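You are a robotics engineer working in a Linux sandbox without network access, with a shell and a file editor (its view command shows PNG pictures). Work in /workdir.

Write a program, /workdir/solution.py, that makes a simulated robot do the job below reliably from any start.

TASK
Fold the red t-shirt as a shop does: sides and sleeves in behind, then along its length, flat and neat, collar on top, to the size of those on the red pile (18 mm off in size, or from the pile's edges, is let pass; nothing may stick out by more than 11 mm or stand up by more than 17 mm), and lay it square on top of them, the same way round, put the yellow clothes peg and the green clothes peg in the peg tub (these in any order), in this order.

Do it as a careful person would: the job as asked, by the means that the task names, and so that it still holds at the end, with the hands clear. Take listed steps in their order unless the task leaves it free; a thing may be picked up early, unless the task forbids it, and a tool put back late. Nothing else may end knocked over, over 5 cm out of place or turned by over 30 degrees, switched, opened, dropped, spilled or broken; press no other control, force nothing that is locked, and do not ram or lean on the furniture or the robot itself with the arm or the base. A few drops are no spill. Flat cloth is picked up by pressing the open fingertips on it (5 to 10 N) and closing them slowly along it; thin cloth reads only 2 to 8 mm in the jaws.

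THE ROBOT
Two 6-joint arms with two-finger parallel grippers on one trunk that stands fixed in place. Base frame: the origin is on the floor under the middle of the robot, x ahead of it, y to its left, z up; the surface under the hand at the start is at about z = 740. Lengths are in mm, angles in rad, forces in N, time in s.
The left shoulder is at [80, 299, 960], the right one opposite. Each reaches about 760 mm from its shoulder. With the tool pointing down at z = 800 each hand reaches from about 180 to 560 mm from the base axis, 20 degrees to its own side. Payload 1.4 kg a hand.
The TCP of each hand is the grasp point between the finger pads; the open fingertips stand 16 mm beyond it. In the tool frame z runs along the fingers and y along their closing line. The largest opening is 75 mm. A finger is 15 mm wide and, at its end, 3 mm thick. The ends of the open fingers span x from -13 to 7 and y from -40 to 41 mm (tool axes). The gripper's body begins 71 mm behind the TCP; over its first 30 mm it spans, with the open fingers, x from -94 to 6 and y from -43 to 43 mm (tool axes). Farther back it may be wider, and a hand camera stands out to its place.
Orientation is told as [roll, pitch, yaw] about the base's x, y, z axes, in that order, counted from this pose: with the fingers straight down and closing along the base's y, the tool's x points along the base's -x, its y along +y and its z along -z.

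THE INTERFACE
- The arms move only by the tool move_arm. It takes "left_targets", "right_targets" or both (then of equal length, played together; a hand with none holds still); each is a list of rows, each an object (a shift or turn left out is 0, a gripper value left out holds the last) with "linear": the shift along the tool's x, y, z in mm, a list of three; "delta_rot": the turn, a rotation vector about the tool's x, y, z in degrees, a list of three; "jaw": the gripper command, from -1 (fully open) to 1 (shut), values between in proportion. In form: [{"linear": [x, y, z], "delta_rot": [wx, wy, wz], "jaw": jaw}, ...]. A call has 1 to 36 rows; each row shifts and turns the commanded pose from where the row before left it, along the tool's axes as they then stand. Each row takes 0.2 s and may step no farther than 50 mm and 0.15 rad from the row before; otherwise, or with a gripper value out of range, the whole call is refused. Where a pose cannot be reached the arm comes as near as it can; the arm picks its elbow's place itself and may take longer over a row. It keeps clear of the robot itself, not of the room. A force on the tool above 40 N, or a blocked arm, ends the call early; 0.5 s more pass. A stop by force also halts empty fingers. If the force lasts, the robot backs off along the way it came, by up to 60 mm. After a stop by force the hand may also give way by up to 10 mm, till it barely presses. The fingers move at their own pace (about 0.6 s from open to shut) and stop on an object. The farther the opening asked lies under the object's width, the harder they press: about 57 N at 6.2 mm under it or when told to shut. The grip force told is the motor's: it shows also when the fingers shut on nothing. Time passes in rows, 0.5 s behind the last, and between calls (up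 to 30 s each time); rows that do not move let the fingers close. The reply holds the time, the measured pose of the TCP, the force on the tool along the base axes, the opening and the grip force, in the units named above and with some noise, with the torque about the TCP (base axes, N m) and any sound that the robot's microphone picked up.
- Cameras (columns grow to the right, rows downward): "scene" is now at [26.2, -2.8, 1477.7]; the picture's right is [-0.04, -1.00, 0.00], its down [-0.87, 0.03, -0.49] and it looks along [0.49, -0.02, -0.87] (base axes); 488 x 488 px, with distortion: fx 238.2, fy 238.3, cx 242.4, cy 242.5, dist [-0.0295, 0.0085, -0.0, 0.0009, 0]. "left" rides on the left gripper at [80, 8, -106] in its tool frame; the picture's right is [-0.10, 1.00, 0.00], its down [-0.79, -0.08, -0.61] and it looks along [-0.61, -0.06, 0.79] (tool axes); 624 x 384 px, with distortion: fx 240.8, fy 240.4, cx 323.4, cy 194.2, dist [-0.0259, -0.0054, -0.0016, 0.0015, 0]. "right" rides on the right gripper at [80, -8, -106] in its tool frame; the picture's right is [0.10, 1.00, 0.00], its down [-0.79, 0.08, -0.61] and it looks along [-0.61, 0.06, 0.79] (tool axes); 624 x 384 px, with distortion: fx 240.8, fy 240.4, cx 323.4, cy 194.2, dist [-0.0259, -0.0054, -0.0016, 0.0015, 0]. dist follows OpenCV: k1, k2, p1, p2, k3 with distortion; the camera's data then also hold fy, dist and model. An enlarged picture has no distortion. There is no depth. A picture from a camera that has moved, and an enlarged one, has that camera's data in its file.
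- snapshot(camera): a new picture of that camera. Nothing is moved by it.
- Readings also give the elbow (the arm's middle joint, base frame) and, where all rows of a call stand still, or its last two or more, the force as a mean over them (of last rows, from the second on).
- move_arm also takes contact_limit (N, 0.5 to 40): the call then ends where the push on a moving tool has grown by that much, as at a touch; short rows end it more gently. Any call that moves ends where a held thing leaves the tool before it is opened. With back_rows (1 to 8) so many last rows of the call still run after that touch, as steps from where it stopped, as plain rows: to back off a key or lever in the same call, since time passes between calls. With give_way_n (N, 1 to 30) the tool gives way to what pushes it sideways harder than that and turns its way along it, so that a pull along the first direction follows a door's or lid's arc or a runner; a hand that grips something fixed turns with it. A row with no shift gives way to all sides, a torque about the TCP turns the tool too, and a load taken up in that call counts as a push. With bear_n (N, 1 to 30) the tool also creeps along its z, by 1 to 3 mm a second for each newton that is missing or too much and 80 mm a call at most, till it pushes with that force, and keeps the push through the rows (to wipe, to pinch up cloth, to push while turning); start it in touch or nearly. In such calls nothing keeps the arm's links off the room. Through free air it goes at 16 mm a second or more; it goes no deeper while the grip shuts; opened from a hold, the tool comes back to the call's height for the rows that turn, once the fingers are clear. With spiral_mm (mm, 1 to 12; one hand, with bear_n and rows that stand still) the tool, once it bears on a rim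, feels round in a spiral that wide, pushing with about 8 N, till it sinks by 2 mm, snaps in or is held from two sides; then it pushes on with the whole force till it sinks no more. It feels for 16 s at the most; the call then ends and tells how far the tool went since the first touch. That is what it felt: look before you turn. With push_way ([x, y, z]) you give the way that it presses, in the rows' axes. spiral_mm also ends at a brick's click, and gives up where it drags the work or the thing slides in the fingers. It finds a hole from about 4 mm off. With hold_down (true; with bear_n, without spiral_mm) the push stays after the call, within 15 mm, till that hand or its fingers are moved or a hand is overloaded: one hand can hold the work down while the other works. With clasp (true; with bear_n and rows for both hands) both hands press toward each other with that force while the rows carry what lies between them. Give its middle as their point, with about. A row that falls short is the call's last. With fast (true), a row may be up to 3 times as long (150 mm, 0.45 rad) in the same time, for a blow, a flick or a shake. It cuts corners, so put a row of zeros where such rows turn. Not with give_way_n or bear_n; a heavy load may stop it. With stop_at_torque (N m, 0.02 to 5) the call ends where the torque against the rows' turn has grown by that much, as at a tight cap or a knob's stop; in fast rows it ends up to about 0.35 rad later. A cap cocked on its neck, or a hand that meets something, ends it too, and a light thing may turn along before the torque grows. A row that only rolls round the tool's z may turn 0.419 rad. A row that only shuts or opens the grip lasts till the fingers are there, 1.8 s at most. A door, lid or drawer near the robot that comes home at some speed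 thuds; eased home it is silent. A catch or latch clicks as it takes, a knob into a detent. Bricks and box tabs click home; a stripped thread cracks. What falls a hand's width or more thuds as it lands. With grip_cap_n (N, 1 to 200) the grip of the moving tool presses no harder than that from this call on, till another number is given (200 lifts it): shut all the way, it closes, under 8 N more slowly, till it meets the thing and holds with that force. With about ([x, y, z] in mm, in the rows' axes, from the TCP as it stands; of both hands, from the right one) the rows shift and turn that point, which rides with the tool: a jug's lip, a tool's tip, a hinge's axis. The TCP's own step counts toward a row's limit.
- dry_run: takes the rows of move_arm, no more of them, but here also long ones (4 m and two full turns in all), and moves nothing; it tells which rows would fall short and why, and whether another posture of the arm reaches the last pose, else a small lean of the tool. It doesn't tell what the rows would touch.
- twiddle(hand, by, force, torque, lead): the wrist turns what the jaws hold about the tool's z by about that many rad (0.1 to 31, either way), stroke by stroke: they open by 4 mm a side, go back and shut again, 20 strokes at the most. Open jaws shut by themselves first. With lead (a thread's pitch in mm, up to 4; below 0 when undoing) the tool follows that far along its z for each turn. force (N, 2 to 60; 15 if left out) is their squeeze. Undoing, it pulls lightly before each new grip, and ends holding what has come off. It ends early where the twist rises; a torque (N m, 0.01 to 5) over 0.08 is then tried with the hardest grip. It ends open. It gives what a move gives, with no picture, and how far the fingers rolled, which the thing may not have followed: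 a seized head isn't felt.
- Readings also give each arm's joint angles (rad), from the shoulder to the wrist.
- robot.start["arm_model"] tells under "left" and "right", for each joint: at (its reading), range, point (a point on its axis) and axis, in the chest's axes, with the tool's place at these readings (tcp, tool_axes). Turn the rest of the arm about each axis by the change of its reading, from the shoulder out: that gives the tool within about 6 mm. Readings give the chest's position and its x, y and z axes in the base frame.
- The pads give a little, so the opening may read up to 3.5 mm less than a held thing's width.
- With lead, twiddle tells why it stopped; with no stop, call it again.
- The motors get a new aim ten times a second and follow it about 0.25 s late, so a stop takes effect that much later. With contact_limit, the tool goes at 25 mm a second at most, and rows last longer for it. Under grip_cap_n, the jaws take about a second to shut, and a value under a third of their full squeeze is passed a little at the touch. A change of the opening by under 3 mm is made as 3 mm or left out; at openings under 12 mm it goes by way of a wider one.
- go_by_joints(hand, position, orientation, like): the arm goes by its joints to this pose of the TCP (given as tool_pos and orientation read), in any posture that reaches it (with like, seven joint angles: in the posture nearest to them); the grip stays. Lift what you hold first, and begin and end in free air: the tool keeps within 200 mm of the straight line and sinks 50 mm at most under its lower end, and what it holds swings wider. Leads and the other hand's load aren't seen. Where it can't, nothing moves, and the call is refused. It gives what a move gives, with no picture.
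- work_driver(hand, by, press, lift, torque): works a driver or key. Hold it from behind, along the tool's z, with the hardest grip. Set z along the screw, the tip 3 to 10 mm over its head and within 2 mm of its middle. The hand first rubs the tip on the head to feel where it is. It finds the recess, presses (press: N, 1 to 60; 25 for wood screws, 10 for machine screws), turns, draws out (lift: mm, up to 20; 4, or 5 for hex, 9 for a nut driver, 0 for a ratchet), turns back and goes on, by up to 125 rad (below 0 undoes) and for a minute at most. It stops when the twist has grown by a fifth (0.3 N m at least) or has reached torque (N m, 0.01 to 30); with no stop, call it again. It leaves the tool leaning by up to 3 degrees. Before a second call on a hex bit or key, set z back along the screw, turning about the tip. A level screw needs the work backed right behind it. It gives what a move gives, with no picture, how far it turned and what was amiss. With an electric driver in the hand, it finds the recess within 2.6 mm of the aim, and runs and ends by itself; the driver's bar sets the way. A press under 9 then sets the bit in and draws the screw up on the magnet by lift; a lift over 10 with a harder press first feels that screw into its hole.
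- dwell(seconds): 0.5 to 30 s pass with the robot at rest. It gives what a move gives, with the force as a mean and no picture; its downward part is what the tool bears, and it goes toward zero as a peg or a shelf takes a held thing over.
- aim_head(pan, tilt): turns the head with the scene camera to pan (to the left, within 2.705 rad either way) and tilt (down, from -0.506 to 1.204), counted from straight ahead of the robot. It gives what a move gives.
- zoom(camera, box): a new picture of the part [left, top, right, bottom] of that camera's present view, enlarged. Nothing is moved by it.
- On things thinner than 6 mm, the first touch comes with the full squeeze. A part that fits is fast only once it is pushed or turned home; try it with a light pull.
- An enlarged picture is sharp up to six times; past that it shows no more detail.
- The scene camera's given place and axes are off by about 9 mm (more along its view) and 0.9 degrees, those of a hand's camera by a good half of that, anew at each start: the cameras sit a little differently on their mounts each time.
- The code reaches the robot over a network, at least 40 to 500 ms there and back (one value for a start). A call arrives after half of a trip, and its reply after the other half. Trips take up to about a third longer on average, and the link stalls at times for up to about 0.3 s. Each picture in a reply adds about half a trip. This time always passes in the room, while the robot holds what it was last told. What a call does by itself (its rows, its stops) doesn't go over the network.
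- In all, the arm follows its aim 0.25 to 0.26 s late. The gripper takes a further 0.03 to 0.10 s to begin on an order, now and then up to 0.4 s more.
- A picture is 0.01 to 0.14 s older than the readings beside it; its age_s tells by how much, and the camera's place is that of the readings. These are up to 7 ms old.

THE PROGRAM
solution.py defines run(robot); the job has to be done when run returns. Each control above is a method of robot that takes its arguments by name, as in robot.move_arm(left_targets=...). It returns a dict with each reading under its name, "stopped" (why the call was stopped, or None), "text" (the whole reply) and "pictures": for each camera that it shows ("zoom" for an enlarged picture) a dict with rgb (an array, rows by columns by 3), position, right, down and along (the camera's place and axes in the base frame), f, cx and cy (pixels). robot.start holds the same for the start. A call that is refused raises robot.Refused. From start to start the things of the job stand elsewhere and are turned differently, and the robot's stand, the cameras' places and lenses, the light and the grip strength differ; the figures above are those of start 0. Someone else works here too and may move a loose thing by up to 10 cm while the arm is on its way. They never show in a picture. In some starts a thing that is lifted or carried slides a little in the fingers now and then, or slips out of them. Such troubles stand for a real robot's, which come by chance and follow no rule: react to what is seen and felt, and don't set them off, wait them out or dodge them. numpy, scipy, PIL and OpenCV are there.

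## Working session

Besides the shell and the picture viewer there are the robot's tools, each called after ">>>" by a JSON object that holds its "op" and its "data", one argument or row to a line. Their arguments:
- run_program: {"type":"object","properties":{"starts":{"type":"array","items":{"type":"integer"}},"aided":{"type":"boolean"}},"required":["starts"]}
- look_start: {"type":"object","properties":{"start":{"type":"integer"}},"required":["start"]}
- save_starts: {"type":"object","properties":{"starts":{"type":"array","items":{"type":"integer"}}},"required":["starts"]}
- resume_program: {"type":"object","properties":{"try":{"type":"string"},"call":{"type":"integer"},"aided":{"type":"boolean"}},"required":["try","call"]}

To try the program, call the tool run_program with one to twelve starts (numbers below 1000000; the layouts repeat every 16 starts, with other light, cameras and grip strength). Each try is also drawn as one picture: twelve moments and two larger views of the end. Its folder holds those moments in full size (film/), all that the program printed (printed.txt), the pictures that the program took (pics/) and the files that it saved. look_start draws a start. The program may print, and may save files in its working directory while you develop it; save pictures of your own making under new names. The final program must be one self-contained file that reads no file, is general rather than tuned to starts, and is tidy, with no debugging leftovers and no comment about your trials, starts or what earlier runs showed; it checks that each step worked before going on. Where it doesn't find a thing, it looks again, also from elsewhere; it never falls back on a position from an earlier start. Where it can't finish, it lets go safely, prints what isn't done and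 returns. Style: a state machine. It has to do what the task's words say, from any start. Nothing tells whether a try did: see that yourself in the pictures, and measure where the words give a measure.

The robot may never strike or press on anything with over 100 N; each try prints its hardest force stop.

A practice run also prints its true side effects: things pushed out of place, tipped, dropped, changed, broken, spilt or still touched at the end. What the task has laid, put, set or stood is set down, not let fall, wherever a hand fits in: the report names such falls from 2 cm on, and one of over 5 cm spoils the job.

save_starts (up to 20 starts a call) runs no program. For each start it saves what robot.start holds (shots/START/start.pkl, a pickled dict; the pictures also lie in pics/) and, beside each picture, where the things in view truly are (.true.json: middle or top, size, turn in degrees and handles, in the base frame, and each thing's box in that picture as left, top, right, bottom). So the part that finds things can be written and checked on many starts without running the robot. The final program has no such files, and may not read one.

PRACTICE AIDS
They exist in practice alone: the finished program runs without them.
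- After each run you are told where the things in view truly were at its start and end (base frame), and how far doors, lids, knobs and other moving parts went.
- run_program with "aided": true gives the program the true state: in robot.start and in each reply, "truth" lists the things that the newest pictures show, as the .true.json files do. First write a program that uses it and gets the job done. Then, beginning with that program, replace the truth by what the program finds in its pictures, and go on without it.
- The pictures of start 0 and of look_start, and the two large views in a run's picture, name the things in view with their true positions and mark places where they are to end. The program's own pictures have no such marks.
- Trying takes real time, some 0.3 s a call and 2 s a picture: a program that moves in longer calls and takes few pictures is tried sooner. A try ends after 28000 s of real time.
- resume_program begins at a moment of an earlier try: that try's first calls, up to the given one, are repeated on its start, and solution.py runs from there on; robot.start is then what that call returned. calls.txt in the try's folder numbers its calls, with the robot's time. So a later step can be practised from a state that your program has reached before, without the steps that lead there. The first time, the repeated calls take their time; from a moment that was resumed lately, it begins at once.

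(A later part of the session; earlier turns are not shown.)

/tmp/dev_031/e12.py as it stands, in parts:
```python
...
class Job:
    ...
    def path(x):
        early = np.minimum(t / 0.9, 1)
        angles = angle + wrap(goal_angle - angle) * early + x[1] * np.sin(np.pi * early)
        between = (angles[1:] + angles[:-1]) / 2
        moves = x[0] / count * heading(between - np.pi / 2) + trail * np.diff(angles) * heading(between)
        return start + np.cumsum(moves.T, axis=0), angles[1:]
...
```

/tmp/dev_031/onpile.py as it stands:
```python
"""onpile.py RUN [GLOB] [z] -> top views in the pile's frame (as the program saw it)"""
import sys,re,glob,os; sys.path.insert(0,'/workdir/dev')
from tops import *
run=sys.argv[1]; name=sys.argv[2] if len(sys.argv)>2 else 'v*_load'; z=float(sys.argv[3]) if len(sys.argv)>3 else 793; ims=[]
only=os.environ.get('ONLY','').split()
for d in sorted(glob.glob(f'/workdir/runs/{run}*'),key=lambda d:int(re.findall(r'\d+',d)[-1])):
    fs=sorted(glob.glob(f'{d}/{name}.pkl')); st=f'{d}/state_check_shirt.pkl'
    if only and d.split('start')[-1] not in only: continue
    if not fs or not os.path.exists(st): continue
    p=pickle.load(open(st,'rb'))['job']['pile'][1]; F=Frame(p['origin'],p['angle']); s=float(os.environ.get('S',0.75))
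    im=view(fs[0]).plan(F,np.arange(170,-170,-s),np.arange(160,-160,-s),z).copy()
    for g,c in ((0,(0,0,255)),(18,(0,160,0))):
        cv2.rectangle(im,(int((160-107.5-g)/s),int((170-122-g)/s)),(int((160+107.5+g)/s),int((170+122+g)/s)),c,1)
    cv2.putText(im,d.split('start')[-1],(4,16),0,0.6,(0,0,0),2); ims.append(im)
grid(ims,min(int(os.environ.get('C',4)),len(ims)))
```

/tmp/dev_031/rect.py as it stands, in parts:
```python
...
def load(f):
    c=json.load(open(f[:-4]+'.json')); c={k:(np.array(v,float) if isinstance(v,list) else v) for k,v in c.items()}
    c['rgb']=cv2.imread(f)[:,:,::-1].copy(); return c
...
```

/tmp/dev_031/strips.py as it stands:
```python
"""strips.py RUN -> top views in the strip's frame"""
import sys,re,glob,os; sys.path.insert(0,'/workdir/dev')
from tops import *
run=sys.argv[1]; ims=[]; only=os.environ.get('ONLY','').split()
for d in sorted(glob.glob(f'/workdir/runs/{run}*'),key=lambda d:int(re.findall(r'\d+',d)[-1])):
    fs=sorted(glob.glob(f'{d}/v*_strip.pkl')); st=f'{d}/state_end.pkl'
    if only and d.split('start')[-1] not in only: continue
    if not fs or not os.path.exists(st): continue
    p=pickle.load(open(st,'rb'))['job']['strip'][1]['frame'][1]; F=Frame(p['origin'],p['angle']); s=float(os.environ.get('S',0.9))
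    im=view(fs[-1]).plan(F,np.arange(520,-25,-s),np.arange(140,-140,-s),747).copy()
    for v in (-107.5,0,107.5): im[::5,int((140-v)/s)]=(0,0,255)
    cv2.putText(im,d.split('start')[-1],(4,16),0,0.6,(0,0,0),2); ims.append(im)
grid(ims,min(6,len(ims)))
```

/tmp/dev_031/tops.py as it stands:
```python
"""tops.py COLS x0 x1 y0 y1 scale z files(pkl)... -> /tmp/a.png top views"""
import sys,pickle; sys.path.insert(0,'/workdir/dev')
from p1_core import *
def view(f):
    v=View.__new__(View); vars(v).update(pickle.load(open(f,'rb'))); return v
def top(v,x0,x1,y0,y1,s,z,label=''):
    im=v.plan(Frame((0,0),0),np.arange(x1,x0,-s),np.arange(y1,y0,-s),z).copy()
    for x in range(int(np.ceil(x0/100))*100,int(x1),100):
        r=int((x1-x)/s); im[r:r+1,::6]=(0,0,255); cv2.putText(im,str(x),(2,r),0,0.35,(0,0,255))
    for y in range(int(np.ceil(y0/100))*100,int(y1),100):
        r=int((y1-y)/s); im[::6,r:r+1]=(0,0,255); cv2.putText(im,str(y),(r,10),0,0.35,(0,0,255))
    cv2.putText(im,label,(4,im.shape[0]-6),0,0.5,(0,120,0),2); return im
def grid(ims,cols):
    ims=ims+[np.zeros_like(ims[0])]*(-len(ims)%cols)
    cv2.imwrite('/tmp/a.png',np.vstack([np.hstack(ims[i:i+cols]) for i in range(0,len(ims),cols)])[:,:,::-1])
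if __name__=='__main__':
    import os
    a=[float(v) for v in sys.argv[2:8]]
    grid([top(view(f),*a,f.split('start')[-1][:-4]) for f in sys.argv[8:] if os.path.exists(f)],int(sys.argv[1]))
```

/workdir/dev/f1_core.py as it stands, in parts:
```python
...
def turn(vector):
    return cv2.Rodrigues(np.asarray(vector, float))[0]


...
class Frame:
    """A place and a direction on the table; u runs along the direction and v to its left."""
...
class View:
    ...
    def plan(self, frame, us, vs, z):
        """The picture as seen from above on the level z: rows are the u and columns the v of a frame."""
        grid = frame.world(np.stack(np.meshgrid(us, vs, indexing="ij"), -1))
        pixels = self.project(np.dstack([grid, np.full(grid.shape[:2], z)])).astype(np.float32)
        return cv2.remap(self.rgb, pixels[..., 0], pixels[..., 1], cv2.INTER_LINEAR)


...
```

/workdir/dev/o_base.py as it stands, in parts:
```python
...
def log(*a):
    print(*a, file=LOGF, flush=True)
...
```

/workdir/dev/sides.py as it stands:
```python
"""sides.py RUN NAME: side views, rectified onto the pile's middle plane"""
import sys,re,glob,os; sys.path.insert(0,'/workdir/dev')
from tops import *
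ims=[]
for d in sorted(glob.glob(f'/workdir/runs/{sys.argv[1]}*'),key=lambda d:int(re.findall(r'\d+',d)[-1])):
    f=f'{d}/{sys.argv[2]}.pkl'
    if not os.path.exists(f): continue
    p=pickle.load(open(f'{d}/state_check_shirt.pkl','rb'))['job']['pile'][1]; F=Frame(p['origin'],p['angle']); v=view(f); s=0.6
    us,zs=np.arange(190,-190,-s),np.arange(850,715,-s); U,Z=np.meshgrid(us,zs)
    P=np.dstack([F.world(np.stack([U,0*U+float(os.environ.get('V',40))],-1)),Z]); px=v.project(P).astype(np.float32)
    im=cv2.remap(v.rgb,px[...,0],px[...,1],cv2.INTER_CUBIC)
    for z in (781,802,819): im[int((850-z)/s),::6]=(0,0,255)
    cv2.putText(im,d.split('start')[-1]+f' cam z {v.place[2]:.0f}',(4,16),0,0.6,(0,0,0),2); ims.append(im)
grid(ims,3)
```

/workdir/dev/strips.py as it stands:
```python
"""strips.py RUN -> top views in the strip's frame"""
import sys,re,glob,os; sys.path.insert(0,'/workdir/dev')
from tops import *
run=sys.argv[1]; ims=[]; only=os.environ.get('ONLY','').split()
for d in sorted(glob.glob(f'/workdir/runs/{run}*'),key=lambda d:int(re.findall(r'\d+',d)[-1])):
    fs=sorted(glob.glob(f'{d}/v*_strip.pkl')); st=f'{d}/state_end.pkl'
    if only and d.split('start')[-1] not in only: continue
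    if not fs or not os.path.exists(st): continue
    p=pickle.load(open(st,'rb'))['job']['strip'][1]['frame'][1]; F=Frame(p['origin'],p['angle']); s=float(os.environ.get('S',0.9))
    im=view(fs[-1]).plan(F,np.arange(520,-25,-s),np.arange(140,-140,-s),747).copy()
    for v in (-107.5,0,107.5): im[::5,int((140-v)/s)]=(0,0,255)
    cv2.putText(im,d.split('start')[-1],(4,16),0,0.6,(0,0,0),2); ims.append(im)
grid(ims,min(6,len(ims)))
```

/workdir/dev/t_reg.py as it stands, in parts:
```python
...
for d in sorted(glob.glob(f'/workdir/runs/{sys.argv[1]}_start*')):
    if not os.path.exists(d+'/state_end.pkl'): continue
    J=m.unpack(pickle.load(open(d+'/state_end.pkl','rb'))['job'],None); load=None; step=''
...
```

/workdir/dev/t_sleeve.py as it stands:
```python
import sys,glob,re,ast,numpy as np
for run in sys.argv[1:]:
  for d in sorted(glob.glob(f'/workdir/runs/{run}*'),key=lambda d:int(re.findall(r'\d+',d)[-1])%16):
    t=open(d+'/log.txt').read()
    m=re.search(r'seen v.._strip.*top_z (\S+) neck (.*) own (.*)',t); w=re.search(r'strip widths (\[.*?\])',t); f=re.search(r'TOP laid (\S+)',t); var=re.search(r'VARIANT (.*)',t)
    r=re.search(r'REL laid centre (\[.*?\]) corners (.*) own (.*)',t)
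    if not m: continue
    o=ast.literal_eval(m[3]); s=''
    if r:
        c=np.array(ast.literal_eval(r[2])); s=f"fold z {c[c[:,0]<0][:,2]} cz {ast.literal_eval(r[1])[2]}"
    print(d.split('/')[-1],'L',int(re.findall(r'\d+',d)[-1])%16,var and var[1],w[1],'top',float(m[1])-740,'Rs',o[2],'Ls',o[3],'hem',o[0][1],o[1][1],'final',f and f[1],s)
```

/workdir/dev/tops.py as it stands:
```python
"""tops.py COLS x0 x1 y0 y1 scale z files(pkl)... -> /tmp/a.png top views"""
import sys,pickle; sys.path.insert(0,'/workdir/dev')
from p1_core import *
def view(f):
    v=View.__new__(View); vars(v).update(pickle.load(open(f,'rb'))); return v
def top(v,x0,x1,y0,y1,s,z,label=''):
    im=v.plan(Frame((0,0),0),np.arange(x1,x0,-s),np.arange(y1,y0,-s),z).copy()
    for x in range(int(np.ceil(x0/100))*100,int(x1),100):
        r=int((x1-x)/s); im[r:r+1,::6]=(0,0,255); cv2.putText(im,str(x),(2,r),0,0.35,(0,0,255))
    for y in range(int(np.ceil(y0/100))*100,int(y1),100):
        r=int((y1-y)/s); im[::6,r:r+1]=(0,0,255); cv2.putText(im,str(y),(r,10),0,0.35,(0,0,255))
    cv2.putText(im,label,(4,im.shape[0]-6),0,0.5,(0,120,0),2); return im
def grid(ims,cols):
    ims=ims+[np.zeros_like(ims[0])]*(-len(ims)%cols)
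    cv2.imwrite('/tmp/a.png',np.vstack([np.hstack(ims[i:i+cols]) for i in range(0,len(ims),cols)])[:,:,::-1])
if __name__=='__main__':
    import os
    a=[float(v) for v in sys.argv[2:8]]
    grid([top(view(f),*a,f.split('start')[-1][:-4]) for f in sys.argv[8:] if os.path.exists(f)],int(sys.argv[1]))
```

```bash
cd /workdir; python3 dev/t_sleeve.py 041; python3 dev/t_end.py 041; cat > dev/t_turn.py <<'E'
import sys,re,ast,glob,numpy as np
R={}
for d in sorted(glob.glob(f'/workdir/runs/{sys.argv[1]}*')):
    s=''
    for l in open(d+'/log.txt'):
        m=re.match(r'TRU turn(\d)(\S+) own (.*) neck (.*) top (\S+) hands (\[.*?\]) (\[.*?\])',l)
        if not m: continue
        o=ast.literal_eval(m[3]); h=ast.literal_eval(m[7]); hl=ast.literal_eval(m[6]); ls=o[2][1]-h[1]+h[2]; lh=o[1][1]-hl[1]+hl[2]
        R.setdefault(m[2],[]).append([o[2][1],o[1][1],ls,lh]); s+=f" {m[2]}: {o[2][1]:3d} {o[1][1]:3d} ({ls} {lh})"
    print(d[-3:],s)
for k,v in R.items(): print(k,len(v),np.mean(v,0).round(),np.std(v,0).round())
E
python3 dev/t_turn.py 041; python3 dev/onpile.py 041; cp /tmp/a.png /tmp/b.png; python3 dev/strips.py 041; cp /tmp/a.png /tmp/c.png; python3 dev/sides.py 041 side1
```

```text
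041_start144 L 0 0 WBSA comb 30.0 [207.5 196.7] top 27.0 Rs [381, 55, 741] Ls [378, -60, 753] hem 42 -31 final 818.0 fold z [810 801] cz 795
041_start145 L 1 1 BaWA comb 0.0 [213.8 212.4] top 24.0 Rs [385, 47, 741] Ls [373, -48, 745] hem 66 -37 final 818.0 fold z [806 796] cz 794
041_start146 L 2 2 aBAS comb 30.0 [199.5 201.8] top 23.0 Rs [376, 63, 741] Ls [385, -47, 745] hem 78 -29 final 819.0 fold z [804 805] cz 795
041_start147 L 3 3 BaWA comb 0.0 [201.2 205.8] top 21.0 Rs [383, 53, 741] Ls [390, -42, 745] hem 37 -34 final 819.0 fold z [804 795] cz 795
041_start148 L 4 4 aWBS comb 0.0 [197.4 199.3] top 25.0 Rs [388, 53, 742] Ls [390, -44, 757] hem 44 -21 final 823.0 fold z [805 807] cz 797
041_start149 L 5 5 WBSA comb 30.0 [222.  197.7] top 26.0 Rs [367, 63, 741] Ls [379, -36, 745] hem 71 -51 final 813.0 fold z [803 793] cz 794
041_start150 L 6 6 BaWA comb 0.0 [210.2 204.9] top 22.0 Rs [388, 50, 742] Ls [388, -35, 745] hem 45 -36 final 815.0 fold z [803 802] cz 794
041_start151 L 7 7 WBSA comb 30.0 [200.1 202.8] top 23.0 Rs [384, 54, 741] Ls [378, -45, 745] hem 46 -30 final 817.0 fold z [797 793] cz 794
041_start152 L 8 8 aWBS comb 0.0 [210. 195.] top 29.0 Rs [373, 70, 741] Ls [381, -45, 747] hem 58 -30 final 815.0 fold z [801 795] cz 794
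041_start153 L 9 9 aWBS comb 0.0 [202.7 189.3] top 24.0 Rs [382, 72, 741] Ls [380, -29, 745] hem 47 -22 final 817.0 fold z [801 801] cz 794
041_start154 L 10 10 BaWA comb 0.0 [197.7 194.9] top 21.0 Rs [382, 68, 741] Ls [393, -62, 749] hem 44 -22 final 817.0 fold z [803 800] cz 794
041_start158 L 14 14 aBAS comb 30.0 [220.1 193.2] top 24.0 Rs [365, 67, 741] Ls [358, -36, 745] hem 56 -49 final 816.0 fold z [801 800] cz 794
041 144  | 818.0 | l ex  10.8 ez   5.8 w 6.7 tr  36 fold [-116, 106, 810] far  103 hem  83 | r ex   7.5 ez   4.2 w 6.5 tr  26 fold [-122, -93, 801] far   94 hem  85
041 145  | 818.0 | l ex   7.3 ez   7.5 w 7.6 tr  37 fold [-99, 113, 806] far  106 hem 107 | r ex   7.4 ez   4.5 w 7.3 tr  31 fold [-123, -100, 796] far  101 hem  85
041 146  | 819.0 | l ex   5.3 ez   5.8 w 7.2 tr  37 fold [-122, 111, 804] far   93 hem  86 | r ex   3.9 ez   3.7 w 6.5 tr  24 fold [-123, -92, 805] far   96 hem  80
041 147  | 819.0 | l ex   3.1 ez   9.1 w 6.6 tr  28 fold [-116, 99, 804] far  105 hem  59 | r ex   8.0 ez   2.6 w 6.8 tr  25 fold [-120, -104, 795] far  115 hem  75
041 148  | 823.0 | l ex   5.6 ez   8.7 w 6.7 tr  37 fold [-118, 95, 805] far  106 hem  68 | r ex   3.2 ez   2.3 w 6.4 tr  38 fold [-113, -99, 807] far  105 hem  75
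041 149  | 813.0 | l ex   7.3 ez   7.2 w 6.4 tr  33 fold [-125, 98, 803] far   89 hem  98 | r ex   6.5 ez   3.3 w 6.7 tr  24 fold [-124, -106, 793] far  104 hem  96
041 150  | 815.0 | l ex   9.4 ez   4.6 w 6.7 tr  33 fold [-118, 113, 803] far  110 hem  66 | r ex   7.4 ez   4.2 w 6.7 tr  34 fold [-125, -95, 802] far   95 hem  83
041 151  | 817.0 | l ex  12.7 ez   4.3 w 7.6 tr  34 fold [-107, 112, 797] far  111 hem  97 | r ex  12.2 ez  10.1 w 6.7 tr  34 fold [-129, -94, 793] far   94 hem  73
041 152  | 815.0 | l ex  15.0 ez   1.0 w 7.0 tr  38 fold [-110, 105, 801] far  113 hem  93 | r ex  10.6 ez  11.0 w 8.2 tr  34 fold [-118, -105, 795] far  115 hem  99
041 153  | 817.0 | l ex  15.1 ez   4.9 w 6.6 tr  35 fold [-110, 100, 801] far  118 hem  70 | r ex  13.8 ez   6.6 w 6.6 tr  28 fold [-120, -96, 801] far  111 hem  85
041 154  | 817.0 | l ex   9.8 ez   2.8 w 6.7 tr  34 fold [-112, 108, 803] far  116 hem  80 | r ex  15.8 ez  11.8 w 7.4 tr  30 fold [-121, -87, 800] far  114 hem  87
041 158  | 816.0 | l ex   4.7 ez   8.5 w 6.6 tr  28 fold [-125, 103, 801] far   89 hem  92 | r ex   8.7 ez   4.2 w 6.6 tr  34 fold [-127, -100, 800] far  102 hem  85
{'ex': -0.3, 'ez': -0.08, 'w': -0.32, 'trail': 0.37, 'fold_u': 0.35, 'far_u': -0.14, 'hem_u': -0.18, 'v': 0.04, 'side': -0.48}
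144  W:  51 -33 (388 304) B:  33 -46 (365 289) S:  42 -42 (379 292) A:  41 -47 (377 289)
145  B:  31 -64 (369 273) a:  41 -43 (378 293) W:  44 -60 (380 278) A:  41 -65 (383 274)
146  a:  61 -30 (398 300) B:  56 -53 (391 279) A:  56 -49 (387 282) S:  61 -50 (397 283)
147  B:  39 -55 (373 280) a:  50 -37 (393 299) W:  58 -48 (397 290) A:  51 -51 (382 286)
148  a:  28 -42 (365 296) W:  34 -31 (373 305) B:  21 -40 (352 294) S:  25 -36 (363 300)
149  W:  50 -66 (387 266) B:  39 -74 (383 257) S:  55 -65 (396 268) A:  40 -71 (374 258)
150  B:  38 -52 (372 281) a:  38 -37 (380 298) W:  50 -46 (386 288) A:  45 -56 (381 281)
151  W:  59 -35 (396 302) B:  47 -55 (388 283) S:  50 -40 (384 296) A:  47 -50 (384 288)
152  a:  59 -30 (393 304) W:  60 -48 (394 286) B:  50 -62 (379 272) S:  61 -52 (391 281)
153  a:  47 -39 (379 300) W:  63 -52 (403 284) B:  55 -62 (392 273) S:  61 -50 (390 286)
154  B:  46 -55 (385 280) a:  47 -44 (387 289) W:  54 -43 (388 292) A:  47 -51 (375 284)
158  a:  49 -54 (386 280) B:  40 -72 (377 267) A:  43 -69 (379 261) S:  50 -68 (388 267)
W 10 [ 52. -46. 389. 290.] [ 8. 11.  8. 12.]
B 12 [ 41. -58. 377. 277.] [10.  9. 11.  9.]
S 8 [ 51. -50. 386. 284.] [12. 11. 10. 11.]
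A 9 [ 46. -57. 380. 278.] [ 5.  9.  4. 11.]
a 9 [ 47. -40. 384. 295.] [10.  7.  9.  7.]
```

View /tmp/b.png

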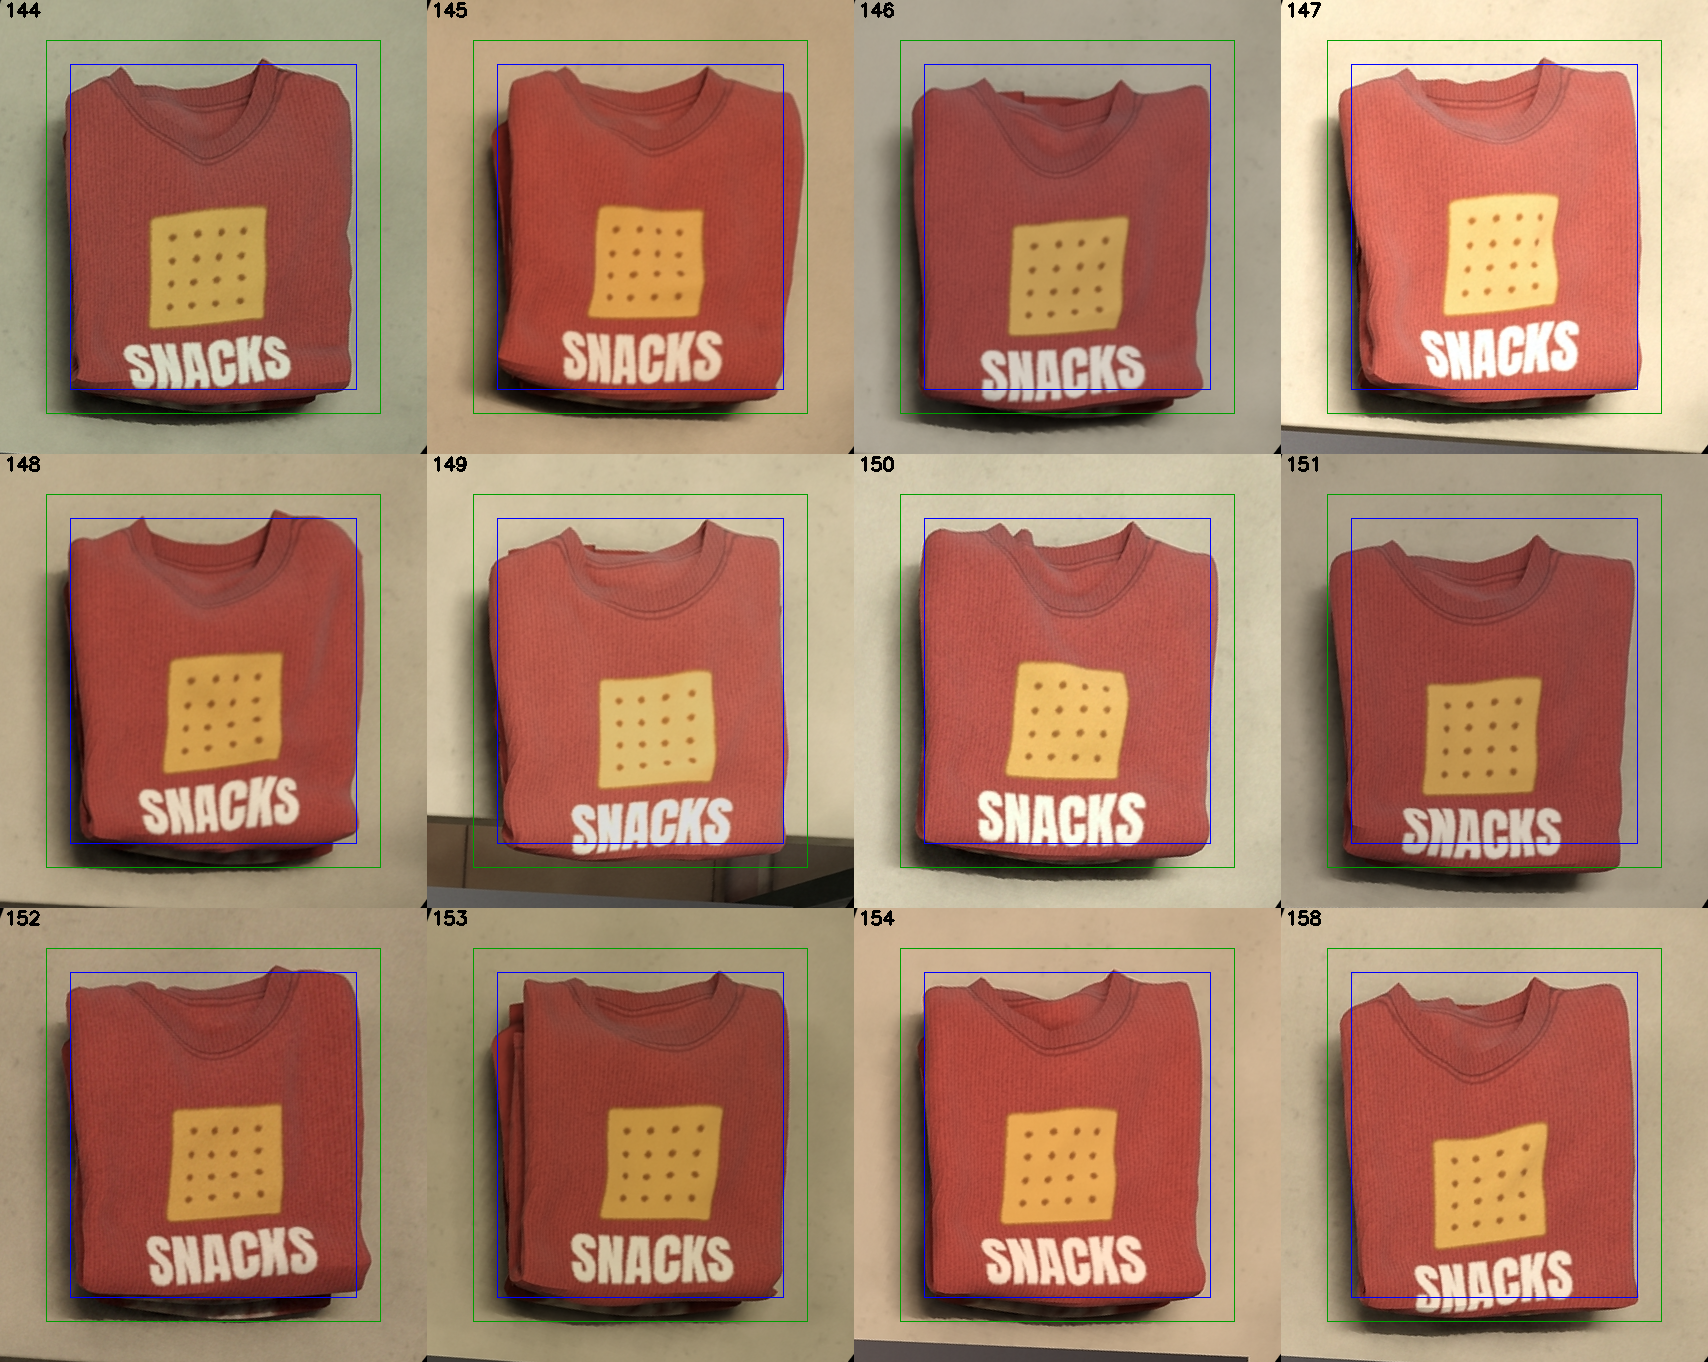

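View /tmp/a.png

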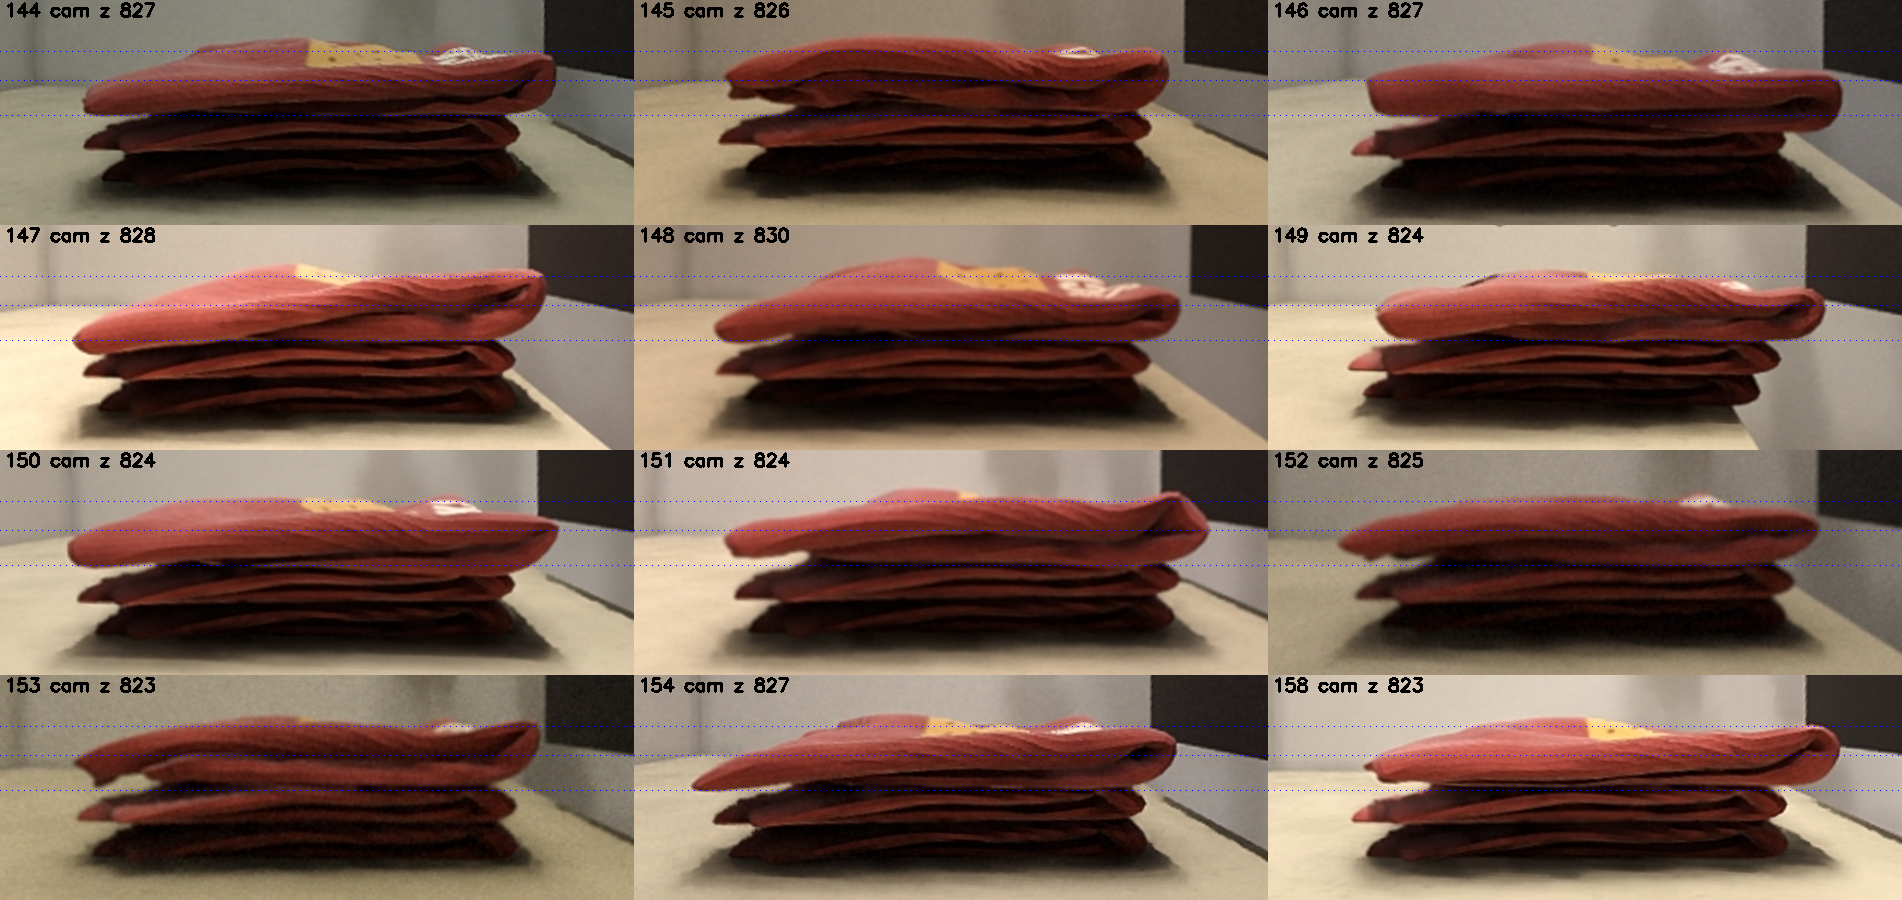

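```bash
cd /workdir; ls runs/040_start145 runs/040_start145/film; ls runs/040_start145/pics | tail -8; cat runs/040_start145/printed.txt; ls runs/040_start145/pics | wc -l; du -sh runs; df -h . | tail -1
```

```text
runs/040_start145:
c2.jpg
c2.pkl
c3.jpg
c3.pkl
calls.txt
close.jpg
close.pkl
film
film.png
log.txt
pics
printed.txt
side1.jpg
side1.pkl
solution.py
state_calibrate.pkl
state_check_shirt.pkl
state_clear_lane.pkl
state_end.pkl
state_fetch_pile.pkl
state_fold_sides.pkl
state_lay_on_pile.pkl
state_put_pegs.pkl
state_return_pile.pkl
state_survey.pkl
state_take_middle.pkl
state_take_shirt.pkl
v01_spread_shirt.jpg
v01_spread_shirt.pkl
v02_pile.jpg
v02_pile.pkl
v03_tub.jpg
v03_tub.pkl
v04_tub.jpg
v04_tub.pkl
v05_green_peg.jpg
v05_green_peg.pkl
v06_yellow_peg.jpg
v06_yellow_peg.pkl
v07_strip.jpg
v07_strip.pkl
v08_pile.jpg
v08_pile.pkl
v09_pile.jpg
v09_pile.pkl
v10_shirts_print.jpg
v10_shirts_print.pkl
v11_load.jpg
v11_load.pkl
v12_pile.jpg
v12_pile.pkl
v13_pile.jpg
v13_pile.pkl
v14_pile.jpg
v14_pile.pkl
v15_pile.jpg
v15_pile.pkl
v16_tub.jpg
v16_tub.pkl
v17_green_peg.jpg
v17_green_peg.pkl
v18_yellow_peg.jpg
v18_yellow_peg.pkl
v19_green_peg.jpg
v19_green_peg.pkl
v20_tub.jpg
v20_tub.pkl
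v21_green_peg.jpg
v21_green_peg.pkl
v22_tub.jpg
v22_tub.pkl
v23_tub.jpg
v23_tub.pkl
v24_green_peg.jpg
v24_green_peg.pkl
v25_yellow_peg.jpg
v25_yellow_peg.pkl
v26_yellow_peg.jpg
v26_yellow_peg.pkl
v27_tub.jpg
v27_tub.pkl
v28_yellow_peg.jpg
v28_yellow_peg.pkl
v29_tub.jpg
v29_tub.pkl
v30_green_peg.jpg
v30_green_peg.pkl
v31_yellow_peg.jpg
v31_yellow_peg.pkl

runs/040_start145/film:
00_0s.png
01_20s.png
02_39s.png
03_63s.png
04_82s.png
05_106s.png
06_131s.png
07_162s.png
08_194s.png
09_247s.png
10_291s.png
11_351s.png
290_left.json
290_left.png
291_left.json
291_left.png
292_left.json
292_left.png
293_left.json
293_left.png
t 350.9 undone []
130
8.8G	runs
/dev/vda        252G   11G   71G  14% /
```

View /workdir/runs/040_start145/film.png

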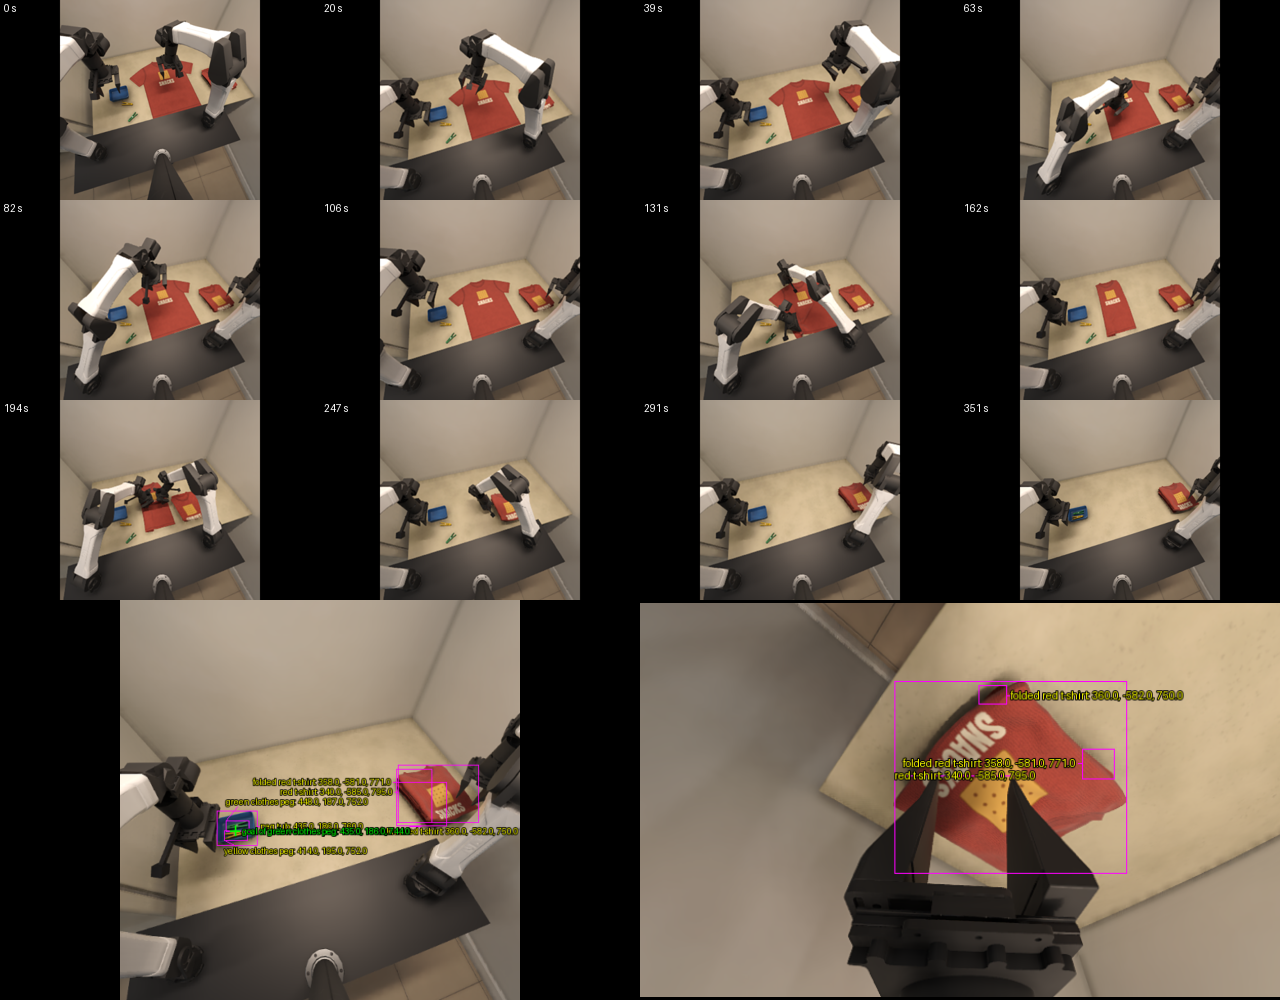

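```bash
cd /workdir; cat > /tmp/tt.py <<'E'
import sys,re,glob,os; sys.path.insert(0,'/workdir/dev')
from tops import *
ims=[]
for s in (148,146,147,149):
    d=f'/workdir/runs/041_start{s}'
    p=pickle.load(open(d+'/state_end.pkl','rb'))['job']['lane'][1]; F=Frame(p['origin'],p['angle'])
    for f in sorted(glob.glob(d+'/turn*.pkl')):
        im=view(f).plan(F,np.arange(520,-30,-1.4),np.arange(130,-330,-1.4),745).copy()
        im[::5,int(130/1.4)]=(0,0,255)
        cv2.putText(im,f'{s} '+os.path.basename(f)[4:6],(4,16),0,0.6,(0,0,0),2); ims.append(im)
grid(ims,4)
E
python3 /tmp/tt.py; grep -E "TRU|upper|pinch|closed" runs/041_start148/log.txt | cut -c1-200
```

```text
pinch left [ 242.1 -192.4  743.5] [26.9 -8.6]
closed left [-3.5  2.2  1.5] 2.8 [ 0.6 -2.   9.3]
pinch right [ 678.9 -205.9  746.5] [ 5.5 34.4]
closed right [-3.8  0.9 -5.4] 4.8 [1.6 1.  7.1]
TRU turn0a own [[3, -116, 153], [6, -42, 2], [395, 28, 7], [392, -100, 55]] neck [476, -128, 125] top 219.0 hands [9, -122, 216] [453, -126, 211]
TRU turn1W own [[3, -118, 152], [7, -31, 2], [397, 34, 7], [393, -91, 59]] neck [477, -123, 128] top 222.0 hands [9, -121, 215] [452, -125, 214]
TRU turn2B own [[3, -118, 150], [9, -40, 2], [398, 21, 7], [393, -105, 49]] neck [476, -129, 120] top 215.0 hands [10, -121, 213] [451, -123, 208]
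TRU turn3S own [[3, -117, 151], [9, -36, 2], [396, 25, 7], [394, -105, 52]] neck [476, -126, 124] top 218.0 hands [9, -122, 214] [451, -126, 212]
pinch left [449.2 -75.4 747.5] [-90.9  28.6]
pinch right [ 447.5 -177.8  747.5] [89.1 28.6]
closed left [-4.2  2.3 -0.1] 6.9 [-1.3  1.   8.9]
closed right [-3.8 -0.2  0.9] 7.6 [-1.8 -0.3 10.2]
pinch left [449.2 -75.4 747.5] [-90.9  28.6]
pinch right [ 447.5 -177.8  747.5] [89.1 28.6]
closed left [-2.   3.3 -1.3] 6.9 [-0.1 -0.3 12.3]
closed right [-5.  -0.4  0.3] 6.7 [ 0.4  0.9 11.8]
```

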